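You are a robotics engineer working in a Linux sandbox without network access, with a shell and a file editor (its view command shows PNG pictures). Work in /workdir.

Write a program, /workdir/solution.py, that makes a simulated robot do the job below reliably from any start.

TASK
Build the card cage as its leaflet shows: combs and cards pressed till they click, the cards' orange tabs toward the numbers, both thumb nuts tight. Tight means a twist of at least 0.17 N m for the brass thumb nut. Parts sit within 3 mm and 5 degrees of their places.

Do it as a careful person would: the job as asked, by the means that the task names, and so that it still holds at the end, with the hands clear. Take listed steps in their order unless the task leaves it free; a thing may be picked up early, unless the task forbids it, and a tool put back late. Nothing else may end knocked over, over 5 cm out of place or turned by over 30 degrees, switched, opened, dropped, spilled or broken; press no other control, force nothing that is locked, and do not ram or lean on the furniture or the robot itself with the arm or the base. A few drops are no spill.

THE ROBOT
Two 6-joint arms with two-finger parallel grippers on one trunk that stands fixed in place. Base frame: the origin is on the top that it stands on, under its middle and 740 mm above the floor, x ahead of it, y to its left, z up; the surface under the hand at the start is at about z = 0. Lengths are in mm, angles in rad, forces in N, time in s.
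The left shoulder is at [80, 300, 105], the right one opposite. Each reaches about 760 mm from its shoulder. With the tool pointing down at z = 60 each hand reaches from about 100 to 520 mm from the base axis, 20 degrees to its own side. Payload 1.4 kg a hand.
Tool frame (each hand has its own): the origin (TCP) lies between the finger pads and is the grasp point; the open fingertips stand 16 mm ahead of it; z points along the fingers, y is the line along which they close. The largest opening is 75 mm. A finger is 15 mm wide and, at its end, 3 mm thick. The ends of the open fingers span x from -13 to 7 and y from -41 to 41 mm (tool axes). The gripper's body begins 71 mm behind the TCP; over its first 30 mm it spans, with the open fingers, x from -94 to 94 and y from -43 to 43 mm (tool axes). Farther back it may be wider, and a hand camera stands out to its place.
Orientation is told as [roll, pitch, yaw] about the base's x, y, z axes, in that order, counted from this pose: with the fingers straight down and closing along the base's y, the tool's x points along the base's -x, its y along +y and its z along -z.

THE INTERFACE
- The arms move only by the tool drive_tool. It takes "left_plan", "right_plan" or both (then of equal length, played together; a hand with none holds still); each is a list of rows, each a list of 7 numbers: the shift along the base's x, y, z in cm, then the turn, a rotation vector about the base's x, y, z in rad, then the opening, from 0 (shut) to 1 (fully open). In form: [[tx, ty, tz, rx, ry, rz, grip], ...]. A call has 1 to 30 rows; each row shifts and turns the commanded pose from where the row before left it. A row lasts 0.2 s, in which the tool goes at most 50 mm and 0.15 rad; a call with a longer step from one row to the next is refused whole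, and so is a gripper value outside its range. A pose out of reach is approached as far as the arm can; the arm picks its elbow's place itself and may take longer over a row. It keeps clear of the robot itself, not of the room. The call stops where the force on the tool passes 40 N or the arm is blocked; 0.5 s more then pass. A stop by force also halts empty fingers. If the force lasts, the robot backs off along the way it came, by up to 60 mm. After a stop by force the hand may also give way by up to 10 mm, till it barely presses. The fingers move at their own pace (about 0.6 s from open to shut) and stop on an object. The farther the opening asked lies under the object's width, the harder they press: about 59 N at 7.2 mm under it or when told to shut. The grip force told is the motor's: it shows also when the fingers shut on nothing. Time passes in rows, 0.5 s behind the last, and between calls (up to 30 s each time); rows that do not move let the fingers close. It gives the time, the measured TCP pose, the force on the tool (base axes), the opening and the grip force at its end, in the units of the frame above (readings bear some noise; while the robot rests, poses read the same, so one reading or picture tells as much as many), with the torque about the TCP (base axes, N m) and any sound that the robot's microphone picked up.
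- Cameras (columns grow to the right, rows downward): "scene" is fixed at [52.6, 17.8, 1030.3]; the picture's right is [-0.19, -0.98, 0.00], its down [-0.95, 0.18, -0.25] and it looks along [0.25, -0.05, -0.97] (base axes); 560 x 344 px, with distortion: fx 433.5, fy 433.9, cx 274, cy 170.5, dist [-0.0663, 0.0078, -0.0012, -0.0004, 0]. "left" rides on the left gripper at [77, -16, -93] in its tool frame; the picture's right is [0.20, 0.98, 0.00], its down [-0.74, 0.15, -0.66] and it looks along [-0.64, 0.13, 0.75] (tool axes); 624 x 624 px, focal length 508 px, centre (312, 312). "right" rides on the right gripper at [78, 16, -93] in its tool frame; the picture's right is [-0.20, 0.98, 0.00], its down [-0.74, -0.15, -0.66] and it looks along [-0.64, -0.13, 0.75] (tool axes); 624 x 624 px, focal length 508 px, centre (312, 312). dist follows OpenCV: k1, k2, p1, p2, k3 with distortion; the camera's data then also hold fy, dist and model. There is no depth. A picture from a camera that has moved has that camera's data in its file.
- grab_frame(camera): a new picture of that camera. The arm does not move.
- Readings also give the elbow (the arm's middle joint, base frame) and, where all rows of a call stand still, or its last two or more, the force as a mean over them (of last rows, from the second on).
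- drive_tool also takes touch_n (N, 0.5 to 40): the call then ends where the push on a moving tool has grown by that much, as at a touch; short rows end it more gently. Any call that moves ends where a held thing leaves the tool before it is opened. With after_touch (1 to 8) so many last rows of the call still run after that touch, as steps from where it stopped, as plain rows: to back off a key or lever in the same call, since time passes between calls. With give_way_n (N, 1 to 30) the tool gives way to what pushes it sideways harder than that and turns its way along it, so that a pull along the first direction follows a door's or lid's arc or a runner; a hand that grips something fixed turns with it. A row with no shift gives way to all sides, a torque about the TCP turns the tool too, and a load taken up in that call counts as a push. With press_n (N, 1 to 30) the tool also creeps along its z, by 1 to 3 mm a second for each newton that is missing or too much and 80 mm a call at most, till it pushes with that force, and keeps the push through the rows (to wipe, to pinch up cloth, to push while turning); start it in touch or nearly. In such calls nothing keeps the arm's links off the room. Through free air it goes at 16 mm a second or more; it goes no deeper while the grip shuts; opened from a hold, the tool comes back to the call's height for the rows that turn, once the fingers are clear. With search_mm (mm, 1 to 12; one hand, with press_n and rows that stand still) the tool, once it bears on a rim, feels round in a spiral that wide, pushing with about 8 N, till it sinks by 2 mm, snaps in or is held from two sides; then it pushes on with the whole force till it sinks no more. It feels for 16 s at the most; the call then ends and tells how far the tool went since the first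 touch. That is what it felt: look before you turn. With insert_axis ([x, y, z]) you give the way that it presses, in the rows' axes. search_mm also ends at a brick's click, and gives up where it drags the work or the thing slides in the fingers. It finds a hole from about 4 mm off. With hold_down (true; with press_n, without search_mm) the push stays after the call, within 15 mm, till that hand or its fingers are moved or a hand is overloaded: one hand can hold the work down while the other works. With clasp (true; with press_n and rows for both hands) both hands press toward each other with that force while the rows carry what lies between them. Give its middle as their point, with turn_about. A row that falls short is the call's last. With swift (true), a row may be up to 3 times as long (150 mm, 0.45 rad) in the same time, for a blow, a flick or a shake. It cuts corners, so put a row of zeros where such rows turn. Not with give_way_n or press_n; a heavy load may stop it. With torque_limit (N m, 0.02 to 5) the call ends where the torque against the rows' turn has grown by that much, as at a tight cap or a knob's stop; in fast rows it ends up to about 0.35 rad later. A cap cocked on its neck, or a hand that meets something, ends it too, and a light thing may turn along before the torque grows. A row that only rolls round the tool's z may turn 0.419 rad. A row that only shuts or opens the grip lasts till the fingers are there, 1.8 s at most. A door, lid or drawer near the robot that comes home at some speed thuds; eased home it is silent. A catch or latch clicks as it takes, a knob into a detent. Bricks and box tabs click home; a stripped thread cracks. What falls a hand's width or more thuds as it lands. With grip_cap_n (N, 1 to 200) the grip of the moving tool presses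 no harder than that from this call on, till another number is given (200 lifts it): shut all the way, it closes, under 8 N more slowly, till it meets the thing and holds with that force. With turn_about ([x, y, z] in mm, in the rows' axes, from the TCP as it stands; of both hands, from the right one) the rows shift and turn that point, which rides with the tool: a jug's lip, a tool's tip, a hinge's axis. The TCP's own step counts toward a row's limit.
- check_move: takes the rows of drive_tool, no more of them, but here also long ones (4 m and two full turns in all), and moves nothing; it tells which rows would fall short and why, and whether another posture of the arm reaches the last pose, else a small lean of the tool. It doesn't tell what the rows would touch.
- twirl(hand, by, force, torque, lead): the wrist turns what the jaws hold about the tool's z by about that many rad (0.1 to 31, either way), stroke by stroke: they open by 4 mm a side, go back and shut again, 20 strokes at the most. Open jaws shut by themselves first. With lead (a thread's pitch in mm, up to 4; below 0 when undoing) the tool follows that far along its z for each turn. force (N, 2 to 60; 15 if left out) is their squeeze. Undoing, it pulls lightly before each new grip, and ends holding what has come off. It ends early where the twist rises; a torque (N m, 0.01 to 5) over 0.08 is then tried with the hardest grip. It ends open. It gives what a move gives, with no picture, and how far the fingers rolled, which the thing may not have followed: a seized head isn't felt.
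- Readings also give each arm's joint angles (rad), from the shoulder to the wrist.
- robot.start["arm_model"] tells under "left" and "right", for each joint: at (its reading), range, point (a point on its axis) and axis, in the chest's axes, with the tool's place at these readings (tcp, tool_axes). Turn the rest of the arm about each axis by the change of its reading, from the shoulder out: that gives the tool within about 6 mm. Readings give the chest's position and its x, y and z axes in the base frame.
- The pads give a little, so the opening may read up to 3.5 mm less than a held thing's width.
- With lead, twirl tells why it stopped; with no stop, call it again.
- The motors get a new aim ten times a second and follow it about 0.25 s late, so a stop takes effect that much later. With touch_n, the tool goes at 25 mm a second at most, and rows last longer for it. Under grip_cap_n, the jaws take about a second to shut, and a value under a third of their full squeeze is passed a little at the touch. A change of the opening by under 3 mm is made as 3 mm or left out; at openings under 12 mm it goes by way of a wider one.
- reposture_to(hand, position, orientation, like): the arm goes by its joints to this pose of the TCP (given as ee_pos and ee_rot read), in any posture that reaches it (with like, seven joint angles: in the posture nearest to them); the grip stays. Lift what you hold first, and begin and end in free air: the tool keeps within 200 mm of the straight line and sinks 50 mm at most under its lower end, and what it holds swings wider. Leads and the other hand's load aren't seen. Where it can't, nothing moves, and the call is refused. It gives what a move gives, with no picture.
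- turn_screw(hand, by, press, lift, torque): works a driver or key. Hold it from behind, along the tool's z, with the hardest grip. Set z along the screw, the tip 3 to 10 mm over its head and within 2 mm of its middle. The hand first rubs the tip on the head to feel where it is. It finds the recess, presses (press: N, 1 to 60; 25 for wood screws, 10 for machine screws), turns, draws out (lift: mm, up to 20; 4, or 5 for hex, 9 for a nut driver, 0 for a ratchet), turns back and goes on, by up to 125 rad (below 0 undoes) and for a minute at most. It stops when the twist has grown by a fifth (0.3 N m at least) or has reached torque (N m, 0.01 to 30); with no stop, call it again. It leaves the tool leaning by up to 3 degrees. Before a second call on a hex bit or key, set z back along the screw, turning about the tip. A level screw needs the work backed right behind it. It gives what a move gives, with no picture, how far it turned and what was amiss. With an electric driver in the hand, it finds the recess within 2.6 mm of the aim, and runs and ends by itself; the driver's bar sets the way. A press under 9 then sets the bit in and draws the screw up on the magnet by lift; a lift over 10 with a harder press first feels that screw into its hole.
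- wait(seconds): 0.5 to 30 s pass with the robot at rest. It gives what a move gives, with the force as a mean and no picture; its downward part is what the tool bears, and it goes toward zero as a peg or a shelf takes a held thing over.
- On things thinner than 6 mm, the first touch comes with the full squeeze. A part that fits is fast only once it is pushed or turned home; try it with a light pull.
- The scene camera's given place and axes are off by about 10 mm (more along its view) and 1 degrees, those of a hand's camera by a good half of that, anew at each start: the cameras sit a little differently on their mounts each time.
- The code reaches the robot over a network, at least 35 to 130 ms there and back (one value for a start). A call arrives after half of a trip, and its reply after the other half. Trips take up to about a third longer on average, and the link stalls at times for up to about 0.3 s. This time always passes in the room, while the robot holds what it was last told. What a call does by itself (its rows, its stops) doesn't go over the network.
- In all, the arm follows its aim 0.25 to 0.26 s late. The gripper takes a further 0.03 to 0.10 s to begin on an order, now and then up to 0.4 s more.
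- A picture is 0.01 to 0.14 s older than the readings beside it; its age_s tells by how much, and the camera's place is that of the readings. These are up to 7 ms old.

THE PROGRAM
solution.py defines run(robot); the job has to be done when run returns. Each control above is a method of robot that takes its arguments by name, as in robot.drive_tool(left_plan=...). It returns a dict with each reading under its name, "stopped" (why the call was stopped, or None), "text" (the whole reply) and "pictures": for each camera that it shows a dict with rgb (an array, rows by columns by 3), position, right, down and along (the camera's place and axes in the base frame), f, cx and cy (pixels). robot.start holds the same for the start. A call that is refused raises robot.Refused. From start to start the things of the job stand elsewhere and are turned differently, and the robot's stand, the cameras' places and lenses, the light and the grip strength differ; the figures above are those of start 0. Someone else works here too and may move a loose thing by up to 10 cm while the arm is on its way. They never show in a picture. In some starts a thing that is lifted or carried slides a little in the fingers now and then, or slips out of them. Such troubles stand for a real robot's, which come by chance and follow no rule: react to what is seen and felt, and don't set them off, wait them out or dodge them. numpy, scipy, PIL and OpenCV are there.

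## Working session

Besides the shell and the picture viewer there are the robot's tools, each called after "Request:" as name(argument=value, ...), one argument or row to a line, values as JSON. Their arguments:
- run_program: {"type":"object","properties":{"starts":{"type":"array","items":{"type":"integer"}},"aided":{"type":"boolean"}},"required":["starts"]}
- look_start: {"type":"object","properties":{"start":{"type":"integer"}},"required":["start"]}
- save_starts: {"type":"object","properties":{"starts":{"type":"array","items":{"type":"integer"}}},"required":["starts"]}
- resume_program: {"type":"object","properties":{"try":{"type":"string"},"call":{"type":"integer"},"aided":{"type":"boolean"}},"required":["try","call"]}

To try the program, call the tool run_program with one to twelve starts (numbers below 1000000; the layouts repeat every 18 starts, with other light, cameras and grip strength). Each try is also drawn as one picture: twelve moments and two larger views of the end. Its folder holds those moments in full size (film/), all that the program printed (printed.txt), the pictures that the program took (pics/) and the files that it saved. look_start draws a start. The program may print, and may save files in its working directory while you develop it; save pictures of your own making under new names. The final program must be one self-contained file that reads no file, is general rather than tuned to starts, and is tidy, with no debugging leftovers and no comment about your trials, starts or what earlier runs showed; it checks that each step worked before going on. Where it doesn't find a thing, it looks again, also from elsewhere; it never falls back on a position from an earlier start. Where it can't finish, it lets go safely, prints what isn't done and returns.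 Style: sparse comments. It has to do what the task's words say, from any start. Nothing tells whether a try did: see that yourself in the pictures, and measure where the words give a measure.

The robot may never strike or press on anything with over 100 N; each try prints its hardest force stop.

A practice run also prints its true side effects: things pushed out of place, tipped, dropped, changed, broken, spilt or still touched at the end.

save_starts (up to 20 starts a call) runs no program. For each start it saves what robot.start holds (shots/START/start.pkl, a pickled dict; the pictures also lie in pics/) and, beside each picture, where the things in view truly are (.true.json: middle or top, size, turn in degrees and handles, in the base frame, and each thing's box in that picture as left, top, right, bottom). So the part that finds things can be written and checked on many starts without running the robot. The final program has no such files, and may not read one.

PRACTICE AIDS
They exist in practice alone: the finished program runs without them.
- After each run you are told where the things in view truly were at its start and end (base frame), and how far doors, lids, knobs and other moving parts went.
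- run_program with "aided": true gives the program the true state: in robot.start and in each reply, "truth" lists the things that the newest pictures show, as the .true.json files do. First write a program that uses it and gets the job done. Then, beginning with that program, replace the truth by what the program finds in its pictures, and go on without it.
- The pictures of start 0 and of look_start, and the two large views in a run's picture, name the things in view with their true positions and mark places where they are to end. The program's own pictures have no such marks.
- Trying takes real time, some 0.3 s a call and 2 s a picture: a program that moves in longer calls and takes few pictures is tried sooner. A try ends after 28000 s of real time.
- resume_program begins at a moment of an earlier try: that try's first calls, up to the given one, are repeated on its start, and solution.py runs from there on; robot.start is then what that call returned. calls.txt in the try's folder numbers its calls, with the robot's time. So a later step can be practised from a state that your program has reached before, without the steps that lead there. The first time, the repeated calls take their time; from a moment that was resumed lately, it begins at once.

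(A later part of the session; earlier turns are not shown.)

```bash
cd /workdir && wc -l lib/*.py && cat mk && cat lib/a_base.py lib/g_arm.py lib/h_cell.py lib/i_kinds.py
```

```text
   146 lib/a_base.py
    39 lib/b_colours.py
    93 lib/c_shape.py
   135 lib/d_parts.py
   171 lib/e_vision.py
   157 lib/f_find.py
   269 lib/g_arm.py
   167 lib/h_cell.py
    96 lib/i_kinds.py
   178 lib/j_survey.py
   287 lib/k_plan.py
   333 lib/l_handle.py
   235 lib/m_job.py
  2306 total
#!/bin/bash
# ./mk [dev files]; LIMIT=seconds for the watchdog of dev builds
cd /workdir
if [ $# -gt 0 ]; then (cat lib/*.py "$@"; sed "s/LIMIT/${LIMIT:-2700}/" dev/dog.py) > solution.py; else cat lib/*.py > solution.py; fi
python3 -m py_compile solution.py
"""Builds the card cage: two combs, seven cards, two pillars, the bar and two thumb nuts."""
import collections
import contextlib
import dataclasses
import functools
import itertools
import operator

import cv2
import numpy as np
from scipy.sparse.csgraph import dijkstra
from scipy.spatial import ConvexHull, cKDTree
from scipy.spatial.transform import Rotation

PI = np.pi
UP = np.array([0., 0., 1.])
RNG = np.random.default_rng(1)
first = operator.itemgetter(0)


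class Trouble(Exception):
    """A step did not work out."""


class NoWay(Trouble):
    """No free way leads to a posture."""


# ---------------------------------------------------------------- geometry

def Rx(a):
    c, s = np.cos(a), np.sin(a)
    return np.array([[1, 0, 0], [0, c, -s], [0, s, c]])


def Ry(a):
    c, s = np.cos(a), np.sin(a)
    return np.array([[c, 0, s], [0, 1, 0], [-s, 0, c]])


def Rz(a):
    c, s = np.cos(a), np.sin(a)
    return np.array([[c, -s, 0], [s, c, 0], [0, 0, 1]])


def T(R=np.eye(3), p=(0, 0, 0)):
    M = np.eye(4)
    M[:3, :3], M[:3, 3] = R, p
    return M


def inv(M):
    return T(M[:3, :3].T, -M[:3, :3].T @ M[:3, 3])


def at(M, X):
    return np.asarray(X, float) @ M[:3, :3].T + M[:3, 3]


def moved(M, d):
    return T(M[:3, :3], M[:3, 3] + d)


def pivot(R, point):
    """A turn about a point."""
    return T(R, point - R @ point)


def rotv(w):
    return Rotation.from_rotvec(w).as_matrix()


def nudge(M, d):
    """M shifted by d[:3] and turned about its own origin by d[3:]."""
    return T(rotv(d[3:]) @ M[:3, :3], M[:3, 3] + d[:3])


def gap(A, B):
    """The nudge that takes B to A."""
    return np.r_[A[:3, 3] - B[:3, 3], Rotation.from_matrix(A[:3, :3] @ B[:3, :3].T).as_rotvec()]


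def norm(v):
    return np.linalg.norm(v, axis=-1)


def unit(v):
    return v / (norm(v)[..., None] + 1e-12)


def ramp(x, a, b):
    return np.clip((x - a) / (b - a), 0, 1)


def spread(mm, rad):
    return np.diag(np.r_[np.ones(3) * mm, np.ones(3) * rad] ** 2)


# ---------------------------------------------------------------- kinematics

SIGN = {'left': 1, 'right': -1}
DOWN = np.diag([-1., 1, -1])
FLANGE, TCP = Ry(PI / 2), np.array([166.3, 0, -44])
LOW = np.array([-2.5, -1.535, -1.1, -1.535, -1.42, -2.059])
HIGH = np.array([2.5, 2.059, 1.483, 1.535, 1.42, 2.059])


def chain(side, q):
    """The places of shoulder, elbow, forearm root and both wrist joints, and the tool's pose."""
    R = Rz(q[0])
    shoulder = np.array([60, 300 * SIGN[side], 105.]) + 20 * R[:, 0]
    R = R @ Ry(q[1])
    elbow = shoulder + 264 * R[:, 2]
    R = R @ Ry(q[2])
    root = elbow + R @ [40, 0, 60]
    wrist = root + 205 * R[:, 0]
    R = R @ Ry(q[3])
    swivel = wrist + 74 * R[:, 0]
    R = R @ Rz(q[4]) @ Rx(q[5])
    return np.array([shoulder, elbow, root, wrist, swivel]), T(R @ FLANGE, swivel + R @ TCP)


def fk(side, q):
    return chain(side, q)[1]


def ik(side, M):
    """Joint angles for a tool pose; beyond their limits where it is out of reach."""
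    R = M[:3, :3] @ FLANGE.T
    w = M[:3, 3] - R @ TCP - [60, 300 * SIGN[side], 105.]
    q1 = np.arctan2(w[1], w[0])
    Q = Rz(-q1) @ R
    pitch = np.arctan2(-Q[2, 0], Q[0, 0])
    r, z = np.hypot(w[0], w[1]) - 20 - 74 * np.cos(pitch), w[2] + 74 * np.sin(pitch)
    upper, fore, d = 264., np.hypot(245, 60), np.clip(np.hypot(r, z), 20, 516)
    q2 = np.arctan2(r, z) - np.arccos((upper ** 2 + d ** 2 - fore ** 2) / (2 * upper * d))
    q3 = PI / 2 + np.arctan2(60, 245) - np.arccos((upper ** 2 + fore ** 2 - d ** 2) / (2 * upper * fore))
    return np.array([q1, q2, q3, pitch - q2 - q3, np.arcsin(np.clip(Q[1, 0], -1, 1)), np.arctan2(-Q[1, 2], Q[1, 1])])


def leeway(q):
    """How far joint angles stay from their limits, and the wrist from the shoulder's axis."""
    out = 20 + 264 * np.sin(q[1]) + 245 * np.cos(q[1] + q[2]) + 60 * np.sin(q[1] + q[2]) + 74 * np.cos(q[1:4].sum())
    return min(np.min(q - LOW), np.min(HIGH - q), (out - 70) / 300)


# ---------------------------------------------------------------- arms

def box_distances(balls, boxes):
    """For each ball (x, y, z, radius), how far it stays from the nearest of some boxes (pose, half sizes)."""
    axes = np.stack([inv(M)[:3] for M, _ in boxes], 1).reshape(-1, 4).astype(np.float32)
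    half = np.array([h for _, h in boxes], np.float32).T[..., None]
    points = np.c_[balls[:, :3], np.ones(len(balls))].astype(np.float32)
    out = np.abs(axes @ points.T).reshape(3, len(boxes), -1) - half
    return (np.sqrt((np.maximum(out, 0) ** 2).sum(0)) + np.minimum(out.max(0), 0)).min(0) - balls[:, 3]


def ball_distance(A, B):
    return (norm(A[:, None, :3] - B[:, :3]) - A[:, None, 3] - B[:, 3]).min()


def carried(M, balls):
    return np.c_[at(M, balls[:, :3]), balls[:, 3]]


def between(A, B, n):
    """n poses along the straight way from A to B, ending with B."""
    return [nudge(A, gap(B, A) * (k + 1) / n) for k in range(n)]


def wander(ends, free, tries):
    """Grows random trees of postures from two ends till they meet; gives the way between them, or None."""
    trees = [[[q]] for q in ends]
    for k in range(tries):
        tree, rest = trees[k % 2], trees[1 - k % 2]
        aim = np.clip(ends[RNG.integers(2)] + RNG.normal(0, .55, 6) + [0, -.25, 0, 0, 0, 0], LOW + .08, HIGH - .08)
        branch = min(tree, key=lambda way: norm(way[-1] - aim))
        aim = branch[-1] + unit(aim - branch[-1]) * min(norm(aim - branch[-1]), RNG.uniform(.1, .9))
        if free(branch[-1], aim):
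            tree.append(branch + [aim])
            nearest = min(rest, key=lambda way: norm(way[-1] - aim))
            if free(aim, nearest[-1]):
                way = (tree[-1] + nearest[::-1])[::1 - k % 2 * 2]
                for i in range(len(way) - 2, 0, -1):
                    if free(way[i - 1], way[i + 1]):
                        del way[i]
                return way
    return None


PLAY = np.r_[np.full(3, 1.), np.full(3, .003)]
STIFFNESS = np.array([110., 150, 110, 13, 9, 9])


class Arm:
    """One arm. Its true pose is its read pose, corrected by what the cameras have shown.

    Its share of the cell's state holds the offsets of its joints, its base and its camera, and its passing play.
    """

    def __init__(self, cell, side, index):
        self.cell, self.side = cell, side
        self.errors, self.slack = slice(index, index + 21), slice(index + 15, index + 21)
        self.held, self.G, self.hold, self.grip, self.q = None, None, None, 1., None
        self.read(cell.robot.start)
        self.told_mount = inv(self.reading) @ camera_pose(cell.robot.start['pictures'][side])
        self.mount = self.told_mount
        self.white = np.full(3, 120.)

    def read(self, reply):
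        roll, pitch, yaw = reply[self.side + '_ee_rot']
        self.width = reply[self.side + '_grip_width']
        self.force, self.torque = (np.array(reply[self.side + key]) for key in ('_contact_force', '_wrist_torque'))
        reading = T(Rz(yaw) @ Ry(pitch) @ Rx(roll) @ DOWN, reply[self.side + '_ee_pos'])
        q = ik(self.side, reading)
        way = 0 if self.q is None else norm(q - self.q)
        if way > .004:
            self.cell.forget(self.slack, np.diag(PLAY ** 2), .85 * np.exp(-way / .5))
        self.reading, self.q = reading, q
        if self.held:
            self.held.M = self.tool @ inv(self.G)

    def pose(self, q, state=None):
        x = (self.cell.state if state is None else state)[self.errors]
        return nudge(moved(fk(self.side, q + x[:6]), x[6:9]), x[15:])

    def camera(self, q, state=None):
        x = (self.cell.state if state is None else state)[self.errors]
        return self.pose(q, state) @ nudge(self.mount, x[9:15])

    def solve(self, M):
        x = self.cell.state[self.errors]
        return ik(self.side, moved(nudge(M, -x[15:]), -x[6:9])) - x[:6]

    @property
    def tool(self):
        return self.pose(self.q)

    @property
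    def other(self):
        return next(arm for arm in self.cell.arms if arm is not self)

    def covers(self):
        """The solids of this arm, as far as they hide things from its own camera."""
        x = self.cell.state[self.errors]
        shoulder, elbow, root, _, swivel = chain(self.side, self.q + x[:6])[0] + x[6:9]
        return hand_covers(self.tool, self.width) + [link_cover(shoulder, elbow), link_cover(root, swivel)]

    def balls(self, q, width):
        """Balls that enclose the upper arm, the rest of the links, and the hand."""
        x = self.cell.state[self.errors]
        (shoulder, elbow, root, wrist, swivel), tool = chain(self.side, q + x[:6])
        motor = swivel + 50 * Rz(q[0]) @ Ry(q[1:4].sum()) @ UP
        upper = np.c_[np.linspace(shoulder, elbow, 6) + x[6:9], np.full(6, 46)]
        fore = np.c_[np.vstack([np.linspace(root, wrist, 5), swivel, motor]) + x[6:9], [58, 52, 50, 50, 54, 46, 46]]
        return upper, fore, carried(moved(tool, x[6:9] + x[15:18]), hand_balls(width))

    def clearance(self, qs, width=None, load=None, ignore=(), other=None, floor=0):
        """How far each posture stays from all things, and from a floor; `load` is a held shape with its grasp."""
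        width = self.width if width is None else width
        boxes = self.cell.boxes([self.held, *ignore])
        theirs = np.vstack(self.other.balls(*(other or (self.other.q, self.other.width))))
        result = []
        for q in qs:
            upper, fore, hand = self.balls(q, width)
            if load:
                hand = np.vstack([hand, carried(self.pose(q) @ inv(load[1]), load[0].balls)])
            mine = np.vstack([upper[2:], fore, hand])
            near = theirs[norm(theirs[:, :3] - hand[0, :3]) < 330]
            room = min(box_distances(mine, boxes).min(), ball_distance(hand, upper), ball_distance(mine[:11], theirs),
                       ball_distance(hand, near) if len(near) else np.inf)
            result.append((room, (mine[:, 2] - mine[:, 3]).min() - floor))
        return np.array(result).reshape(-1, 2)

    def berth(self, q, width, other):
        """How far a posture stays from the rest of the robot, whose own guard may ask for some centimetres."""
        upper, fore, hand = self.balls(q, width)
        mine, theirs = np.vstack([upper[2:], fore, hand]), np.vstack(self.other.balls(*other)[:2])
        return min(box_distances(mine, TRUNK.bulk).min(), ball_distance(hand, upper), ball_distance(mine, theirs),
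                   ball_distance(fore, self.other.balls(*other)[2]))

    @property
    def load(self):
        return self.held and (self.held.shape, self.G)

    # ---- moving

    def call(self, control, **arguments):
        reply = getattr(self.cell.robot, control)(**arguments)
        for arm in self.cell.arms:
            arm.read(reply)
        self.cell.listen(reply)
        return reply

    def play(self, qs, rest=0, free=False, **options):
        """Goes through postures, one a row, as steps from where the arm is read; `free` if nothing is to stop it."""
        poses = [self.reading] + [fk(self.side, q) for q in qs]
        rows = [[*(d[:3] / 10), *d[3:], self.grip] for d in map(gap, poses[1:], poses)] + [[0] * 6 + [self.grip]] * rest
        for k in range(0, len(rows), 30):
            reply = self.call('drive_tool', **{self.side + '_plan': np.array(rows[k:k + 30], float).tolist()}, **options)
            if 'would meet' in reply['text']:
                raise Trouble('the arm comes too close to the robot')
            if reply['stopped'] and free:
                raise Trouble('stopped on the way: %s' % reply['stopped'])
            if reply['stopped']:
                break
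        return reply

    def glide(self, M, step=8., **options):
        """Goes along a straight line."""
        d = gap(M, self.tool)
        qs = [self.solve(N) for N in between(self.tool, M, int(max(norm(d[:3]) / step, norm(d[3:]) / .08)) + 1)]
        if min(map(leeway, qs)) < -.03:
            raise Trouble('out of reach')
        return self.play([np.clip(q, LOW + .005, HIGH - .005) for q in qs], **options)

    def push(self, force, point):
        """A step toward pressing straight down on a point with a force, free of side loads."""
        J = np.array([gap(fk(self.side, self.q + 1e-5 * e), self.reading) for e in np.eye(6)])
        missing = np.r_[force * UP - self.force, np.cross(point - self.tool[:3, 3], UP) * force / 1000 - self.torque]
        step = -.5 * (J * [100, 100, 100, 1e5, 1e5, 1e5]) @ missing / STIFFNESS
        return self.play([self.q + step * k / 3 for k in (1, 2, 3)], rest=3)

    def settle(self, M, within=.7, points=((0, 0, 0),), tries=4):
        """Corrects the pose till some points that ride with the tool are close enough to their places."""
        for _ in range(tries):
            if norm((at(M, points) - at(self.tool, points)) * [1, 1, .5]).max() < within:
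                break
            self.glide(M)

    def open(self, width):
        grip = float(np.clip(width / 75, 0, 1))
        if grip != self.grip:
            self.grip = grip
            self.play([], rest=1)

    def shut(self, force=200):
        self.grip = 0.
        self.play([], rest=1, grip_cap_n=force)

    def sweep(self, a, b, step):
        """Postures from a to b, about `step` mm apart."""
        n = int(np.abs(b - a) @ [480, 450, 350, 260, 200, 170] * .7 / step) + 1
        return list(np.linspace(a, b, n + 1)[1:])

    def route(self, goal):
        """Corner postures of a short, low way to a goal that keeps well off everything between its ends."""
        ends = np.array([self.q, goal])
        margins = self.clearance(ends, load=self.load, floor=55) - 1.5
        tips = np.array([self.pose(q)[:3, 3] for q in ends])

        def free(a, b):
            qs = self.sweep(a, b, 12)
            if min(map(leeway, qs)) < min(0, leeway(ends[0])):
                return False
            for some in (qs[2::5], qs):
                away = norm(np.array([self.pose(q)[:3, 3] for q in some]).reshape(-1, 1, 3) - tips)
                need = np.minimum(want, (margins + want * away[..., None] / (120, 70)).min(1))
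                if (self.clearance(some, load=self.load, floor=55) < need).any():
                    return False
            return True

        detours = [[self.solve(moved(self.pose(q), [-retreat, 0, tips[:, 2].max() + rise - tip[2]])) for q, tip in zip(ends, tips)]
                   for rise, retreat in sorted(itertools.product((10, 35, 60, 90), (0, 50, 110)), key=sum) if self.held]
< truncated lines 385-410 >
...PARK[self.side]) > .1:
            self.move(PARK[self.side])

    # ---- looking

    def look(self):
        reply = self.cell.robot.grab_frame(camera=self.side)
        picture = reply['pictures'][self.side]
        self.cell.listen(reply)
        view = View(picture, self.camera(self.q), self.white, self.covers() + self.other.covers() + [(CAMERA, self.other.tool)])
        view.arm, view.q = self, self.q
        return view

    def find_mount(self, pictures):
        """Where the camera sits on the hand, from the outline of the open fingers."""
        shape, views = finger_outline(75), [View(picture, self.told_mount, self.white) for picture in pictures]
        starts = [moved(slid(T(), shape, views[0], s), depth * self.told_mount[:3, 2])
                  for s in shifts(shape, T(), views[0], [], 56, 2) for depth in (0, -8, 8)]
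        fits = [Fit(shape, T(), spread(6, .008), views[:1], reach=(20, 14, 9, 5), start=M) for M in starts]
        fit = Fit(shape, T(), spread(6, .008), views, reach=(5, 3), start=max(fits, key=lambda fit: fit.found).M)
        if fit.share > .55:
            self.mount = inv(fit.M) @ self.told_mount
        else:
            self.cell.forget(slice(self.errors.start + 9, self.slack.start), spread(5, .008))


# ---------------------------------------------------------------- the work cell

FRAME, PART = slice(0, 6), slice(6, 12)
PARK = {side: np.array([.1 * sign, -.4, .35, 1.2, 0, 0]) for side, sign in SIGN.items()}


def block(x, y, z):
    V = box(x, y, z)
    return T(p=V.mean(0)), np.ptp(V, axis=0) / 2


class Cell:
    """The robot and what it knows of the room.

    A Kalman filter joins the errors of the cage's pose, of the pose of the part in work, and of both arms.
    """

    def __init__(self, robot):
        self.robot, self.things, self.cage, self.part = robot, [Thing('trunk', TRUNK, T())], None, None
        arm = np.r_[np.full(6, .03), 8, 8, 3, np.full(3, .6), np.full(3, .003), PLAY]
        self.state, self.cov = np.zeros(54), np.diag(np.r_[np.ones(12), arm, arm] ** 2)
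        self.arms = [Arm(self, side, 12 + 21 * k) for k, side in enumerate(SIGN)]
        self.unseen = [block((130, 900), (-900, 900), (0, 85)), block((370, 900), (-900, 900), (0, 275)),
                       block((600, 900), (-900, 900), (0, 1500)), block((-900, 900), (-900, -420), (0, 1500))]

    def boxes(self, ignore=()):
        return self.unseen + [(thing.M @ M, half) for thing in self.things if thing not in ignore
                              for M, half in thing.shape.bulk]

    def scenery(self, *ignore):
        return [(thing.shape, thing.M) for thing in self.things if thing not in ignore]

    def add(self, thing):
        self.things.append(thing)
        return thing

    def forget(self, which, cov, keep=0.):
        self.state[which] *= keep
        self.cov[which] *= keep
        self.cov[:, which] *= keep
        self.cov[which, which] += (1 - keep ** 2) * cov

    def fix_frame(self):
        """From now on everything is told relative to where the cage is taken to be."""
        self.cov -= self.cov[:, FRAME] @ np.linalg.solve(self.cov[FRAME, FRAME] + spread(.01, 1e-5), self.cov[FRAME])

    def focus(self, part, cov):
        """Makes a part the one in work; its spread is along the tool's axes if it is held."""
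        self.part = part
        self.forget(PART, cov)

    def listen(self, reply):
        if self.part and 'snap' in str(reply.get('heard')):
            self.part.clicked = True

    def holder(self, thing):
        return next((arm for arm in self.arms if arm.held is thing), None)

    def where(self, thing, state):
        arm = self.holder(thing)
        if arm:
            return arm.pose(arm.q, state) @ nudge(T(), state[PART]) @ inv(arm.G)
        return nudge(thing.M, state[FRAME if thing is self.cage else PART])

    def sight(self, view, thing, share=.5, least=12):
        """Fits the cage or the part in work in an arm's newest view, and refines the state."""
        def seen(state):
            return gap(view.C @ inv(view.arm.camera(view.q, state)) @ self.where(thing, state), thing.M)

        view.C = view.arm.camera(view.q)
        H = np.array([seen(self.state + 1e-4 * e) / 1e-4 for e in np.eye(len(self.state))]).T
        S = H @ self.cov @ H.T + spread(.2, .001)
        fit = search(thing.shape, thing.M, S, view, self.scenery(thing))
        d = gap(fit.M, thing.M)
        if fit.share < share or fit.found < least or d @ np.linalg.solve(S, d) > 45:
            return None
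        gain = self.cov @ H.T @ np.linalg.inv(S)
        self.state, self.cov = self.state + gain @ d, self.cov - gain @ (S - fit.cov) @ gain.T
        for each in filter(None, (self.cage, self.part)):
            each.M = self.where(each, self.state)
            arm = self.holder(each)
            if arm:
                arm.G = inv(each.M) @ arm.tool
        self.state[:12] = 0
        view.C, view.covers[:5] = view.arm.camera(view.q), view.arm.covers()
        return fit

    def observe(self, arm):
        """A new view, in which the cage corrects the arm."""
        view = arm.look()
        view.anchor = self.cage.M if self.cage and self.sight(view, self.cage, least=30) else None
        return view

    def shown(self, C, points, scenery):
        """Which points a camera at C would see."""
        local = at(inv(C), points)
        far, _ = cast(scenery, C[:3, 3], unit(points - C[:3, 3]))
        return (np.abs(local[:, :2]).max(1) < .58 * local[:, 2]) & (far > norm(local) - 3)

    def viewpoints(self, arm, points, distance, prefer, ignore=(), passing=()):
        """The best free postures from which an arm's camera sees some points, clear of postures of the other arm."""
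        target, options, best = points.mean(0), [], []
        others = [(q, arm.other.width) for q in (arm.other.q, *passing)]
        cases = [(arm.width, other) for other in others] + [(0, None)]
        for turn, steep, roll, far in itertools.product(
                np.arange(16) * PI / 8, (.55, .8, 1.05, 1.3), np.arange(-3, 4) * .45, (.7, 1, 1.3, 1.7, 2.2)):
            R = Rz(turn) @ Ry(steep) @ [[0, 0, 1], [1, 0, 0], [0, 1, 0]] @ Rz(roll)
            C = T(R @ Rx(-.26), target - R[:, 2] * distance * far)
            q = ik(arm.side, C @ inv(arm.mount))
            if leeway(q) > .03:
                options.append((prefer(C, q) + max(far - 1, 5 * (1 - far)) + .5 * abs(steep - 1) + .12 * norm(q - arm.q), C))
        scenery = self.scenery(arm.held, *ignore) + arm.other.covers() + [(CAMERA, arm.other.tool)]
        for cost, C in sorted(options, key=first):
            if len(best) == 3 and cost > best[-1][0]:
                break
            q = arm.solve(C @ inv(arm.mount))
            if leeway(q) > .05 and all(arm.clearance([q], width, arm.load, other=other).min() > 28 for width, other in cases):
                shown = self.shown(C, points, scenery + hand_covers(arm.pose(q), arm.width))
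                cost += 4 * (1 - shown.mean()) + 2 * ramp(min(arm.berth(q, arm.width, other) for other in others), 50, 28)
                best = sorted(best + [(cost, q)] * int(shown.any()), key=first)[:3]
        return [q for _, q in best]

    def aim(self, arm, points, distance, prefer, **options):
        """Moves an arm's camera to where it sees some points; tells whether it could."""
        for q in self.viewpoints(arm, points, distance, prefer, **options):
            with contextlib.suppress(NoWay):
                arm.move(q)
                return True
        return False

    def glance(self, arm, points, distance, earlier=(), **options):
        """A view of some points, from another side than the earlier views if that can be had; or None."""
        middle = points.mean(0)

        def alike(C, q):
            return sum(max(0, 1 - norm(unit(middle - view.eye) - unit(middle - C[:3, 3])) / .5)
                       * (1 + max(0, 1 - norm(view.q - q))) for view in earlier)

        if not arm.other.held:
            arm.other.park()
        return self.observe(arm) if self.aim(arm, points, distance, alike, **options) else None

    def scan(self, low, high, times, views):
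        """Adds views till each spot of a patch of the table, or of the low things on it, has been seen so many times."""
        columns = box(*(np.arange(a + 20, b, 40) for a, b in zip(low, high)), np.arange(5, 120, 15))
        solid = [(thing.M @ M, half) for thing in self.things for M, half in thing.shape.bulk]
        taken = (box_distances(np.c_[columns, np.zeros(len(columns))], solid) < 4).reshape(-1, 8)
        top = (taken * np.arange(1, 9)).max(1)
        points = columns.reshape(-1, 8, 3)[top < 8, top[top < 8]]
        points = points[np.isinf([cast(self.scenery(), p, UP[None])[0][0] for p in points])]
        near = norm(points[:, None] - points) < 150

        def covered(view):
            return self.shown(view.C, points, self.scenery() + view.covers) & (norm(points - view.eye) < 480)

        need = times - sum(map(covered, views), np.zeros(len(points)))
        for arm in sorted(self.arms, key=lambda arm: -norm(arm.q - PARK[arm.side])):
            while (wanted := (need > 0) & (points[:, 1] * SIGN[arm.side] > -20)).any():
                group = near[np.argmax((near @ (need * wanted)) * wanted)] & wanted
                earlier = [view for view in views if self.shown(view.C, points[group], []).mean() > .5]
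                need[group] -= .5
                if view := self.glance(arm, points[group], 280, earlier) or self.glance(arm.other, points[group], 280, earlier):
                    views.append(view)
                    need -= covered(view) * np.where(group, .5, 1)
        return views


# ---------------------------------------------------------------- kinds of parts

X, Y = np.eye(3)[:2]
Grasp = collections.namedtuple('Grasp', 'cost G width')


def grasps(width, points, closings, approach, pitches, cost=0., depth=16):
    """Tool poses in a part's frame: each point lies `depth` ahead of the TCP, with the tool pitched about it."""
    found = []
    for (k, point), closing, pitch in itertools.product(enumerate(points), closings, pitches):
        R = np.array([np.cross(closing, approach), closing, approach]).T @ Ry(pitch)
        G = T(R, point - depth * R[:, 2] - 6.5 * abs(np.sin(pitch)) * approach * (depth > 15))
        found.append(Grasp(cost + .1 * k + 2 * (pitch - pitches[0]) ** 2, G, width))
    return found


def edge_grasps(depth):
    """Grasps of a card by its upper and lower edge, with the fingertips reaching so far past its plane."""
    return [grasp for s in (1, -1) for width, places in ((63, (-4, -20, 12)), (55.7, (33, -37))) for grasp in
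            grasps(width, box(places, [s * depth], [63 - width / 2]), [UP, -UP], s * Y, (0, -.15, .15, -.35), .8)]


def turns(n, span=2 * PI):
    return np.arange(n) * span / n


def likes(n, height=None):
    """The moves that take a part into itself: n turns, and turning it over if its height is given."""
    upright = [T(Rz(a)) for a in turns(n)]
    return upright + [M @ T(Rx(PI), [0, 0, height]) for M in upright if height]


@dataclasses.dataclass(eq=False)
class Kind:
    """What the parts of one kind share. Heights count from the seat."""
    rests: list  # ways to rest at the start: pose and turns
    doubt: np.ndarray = dataclasses.field(default_factory=lambda: spread([4, 4, 1.], [.015, .015, .05]))
    stand: Shape = None
    lies: list = ()  # steady poses on the bare table
    likes: list = None
    grasps: list = None
    makeshifts: list = ()  # grasps only for picking it up after a fall
    skims: list = ()  # grasps only for picking it off the bare table
    stages: tuple = ()  # heights at which it is lined up, and how closely
    caught: float = 0.  # below this height it is on its way into the seat
    seated: float = 2.2  # below this height it has arrived
    play: float = 3.  # farther beside its seat than this, it stands on the rim
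    points: tuple = ((0, 0, 0),)  # what has to meet the cage
    clicks: bool = False


PITCHES = (-.2, -.35, -.05, -.5, .12, -.65, .3, -.8)
FEW = (-.2, -.5, .12, -.75)
COMB_ON_SIDE = T(Ry(PI / 2), [-17.6, 0, 6])
COMBS = Kind(
    [(T(), turns(60, PI)), (COMB_ON_SIDE, turns(120))], lies=[T(), COMB_ON_SIDE], likes=likes(2),
    grasps=grasps(12, box([0], (0, 14, -14, 42, -42), [18]), [X], -UP, PITCHES)
    + grasps(35.2, box([-4.4], (14, -14, 42, -42, 70, -70, 91, -91), [17.6]), [UP, -UP], -X, FEW)
    + grasps(12, box([0], (42, -42, 14, -14, 70, -70), [16]), [X], UP, FEW, .3),
    makeshifts=grasps(12, box([0], (70, -70, 91, -91), [22]), [X], -UP, FEW, .5),
    stages=((15, 1.2),), caught=7, seated=3, points=((0, PIN_Y, 0), (0, -PIN_Y, 0)), clicks=True)
CARD_KIND = Kind(
    [(T(p=[0, 0, 5]), turns(48))], stand=HOLDER, lies=[T(Rx(PI / 2), [0, 31, 4]), T(Rx(-PI / 2), [0, -31, 2])],
    likes=likes(1),
    grasps=grasps(1.6, box((-2, -14, 12, 26), [0], [45]), [Y, -Y], -UP, PITCHES)
    + grasps(1.6, box([31], [0], (30, 42)), [Y, -Y], -X, FEW, .5),
    makeshifts=grasps(1.6, box([-31], [0], (38, 24)), [Y, -Y], X, FEW, .5)
    + grasps(1.6, box((-4, -20, 12), [0], [12]), [Y, -Y], UP, FEW, .5) + edge_grasps(5),
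    skims=edge_grasps(-1),
    stages=((27, 1.5), (10, 1.)), caught=7.5, seated=3, play=1.5, points=((-40, 0, 7), (40, 0, 7)), clicks=True)
PILLARS = Kind(
    [(T(p=[0, 0, 4]), [0])], stand=PEG, lies=[T()], likes=likes(24, 68.3),
    grasps=grasps(15, box([0], [0], (42, 52, 30)), [Y], -UP, (-.5, -.7, -.9, -1.1), depth=8)
    + grasps(15, box([-5.7], [0], (34, 50, 18)), [Y], -X, (-.2, -.5, .2, .5), .5),
    stages=((90, 1.),), caught=79)
BARS = Kind(
    [(T(p=[0, 0, 6]), turns(60, PI))], spread([4, 4, 4.], [.1, .1, .04]), lies=[T()], likes=likes(2),
    grasps=grasps(20, box([0], (14, -14, 42, -42), [1.6]), [X], -UP, PITCHES)
    + grasps(20, box([0], (42, -42, 70, -70), [6.6]), [X], UP, FEW, .3),
    makeshifts=grasps(20, box([0], (70, -70, 100, -100), [1.6]), [X], -UP, FEW, .5)
    + grasps(8.2, box([-4], (14, -14, 42, -42, 70, -70), [4.1]), [UP, -UP], -X, FEW, .5),
    stages=((22, 1.2),), caught=12, seated=2.5, points=((0, STUD_Y, 0), (0, -STUD_Y, 0)))
NUTS = Kind(
    [(T(), [0])], lies=[T()], likes=likes(24), grasps=grasps(24.8, box([0], [0], [3]), [Y], -UP, (*PITCHES, .45, .6)),
    makeshifts=grasps(24.8, box([0], [0], [11]), [Y], UP, FEW) + grasps(24.8, box([-7], [0], [8.5]), [Y], -X, (0, -.5, .5)),
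    stages=((13.5, 1.),), caught=7.5, seated=7.5)
TRAYS, RESTS = Kind([(T(), turns(9, PI / 2))]), Kind([(T(), turns(12, PI))])

# The leaflet's steps: name, shape, kind and seat.
STEPS = ([('comb', COMB, COMBS, T(p=[x, 0, 0])) for x in (PIN_X, -PIN_X)]
         + [(name + ' card', CARD[name], CARD_KIND, T(p=[0, (3 - k) * PITCH, 5.9])) for k, name in enumerate(CARDS)]
         + [('pillar', PILLAR, PILLARS, T(p=[0, y, 0])) for y in (STUD_Y, -STUD_Y)]
         + [('bar', BAR, BARS, T(p=[0, 0, 68.3]))]
         + [('nut', NUT, NUTS, T(p=[0, y, 76.5])) for y in (STUD_Y, -STUD_Y)])
```

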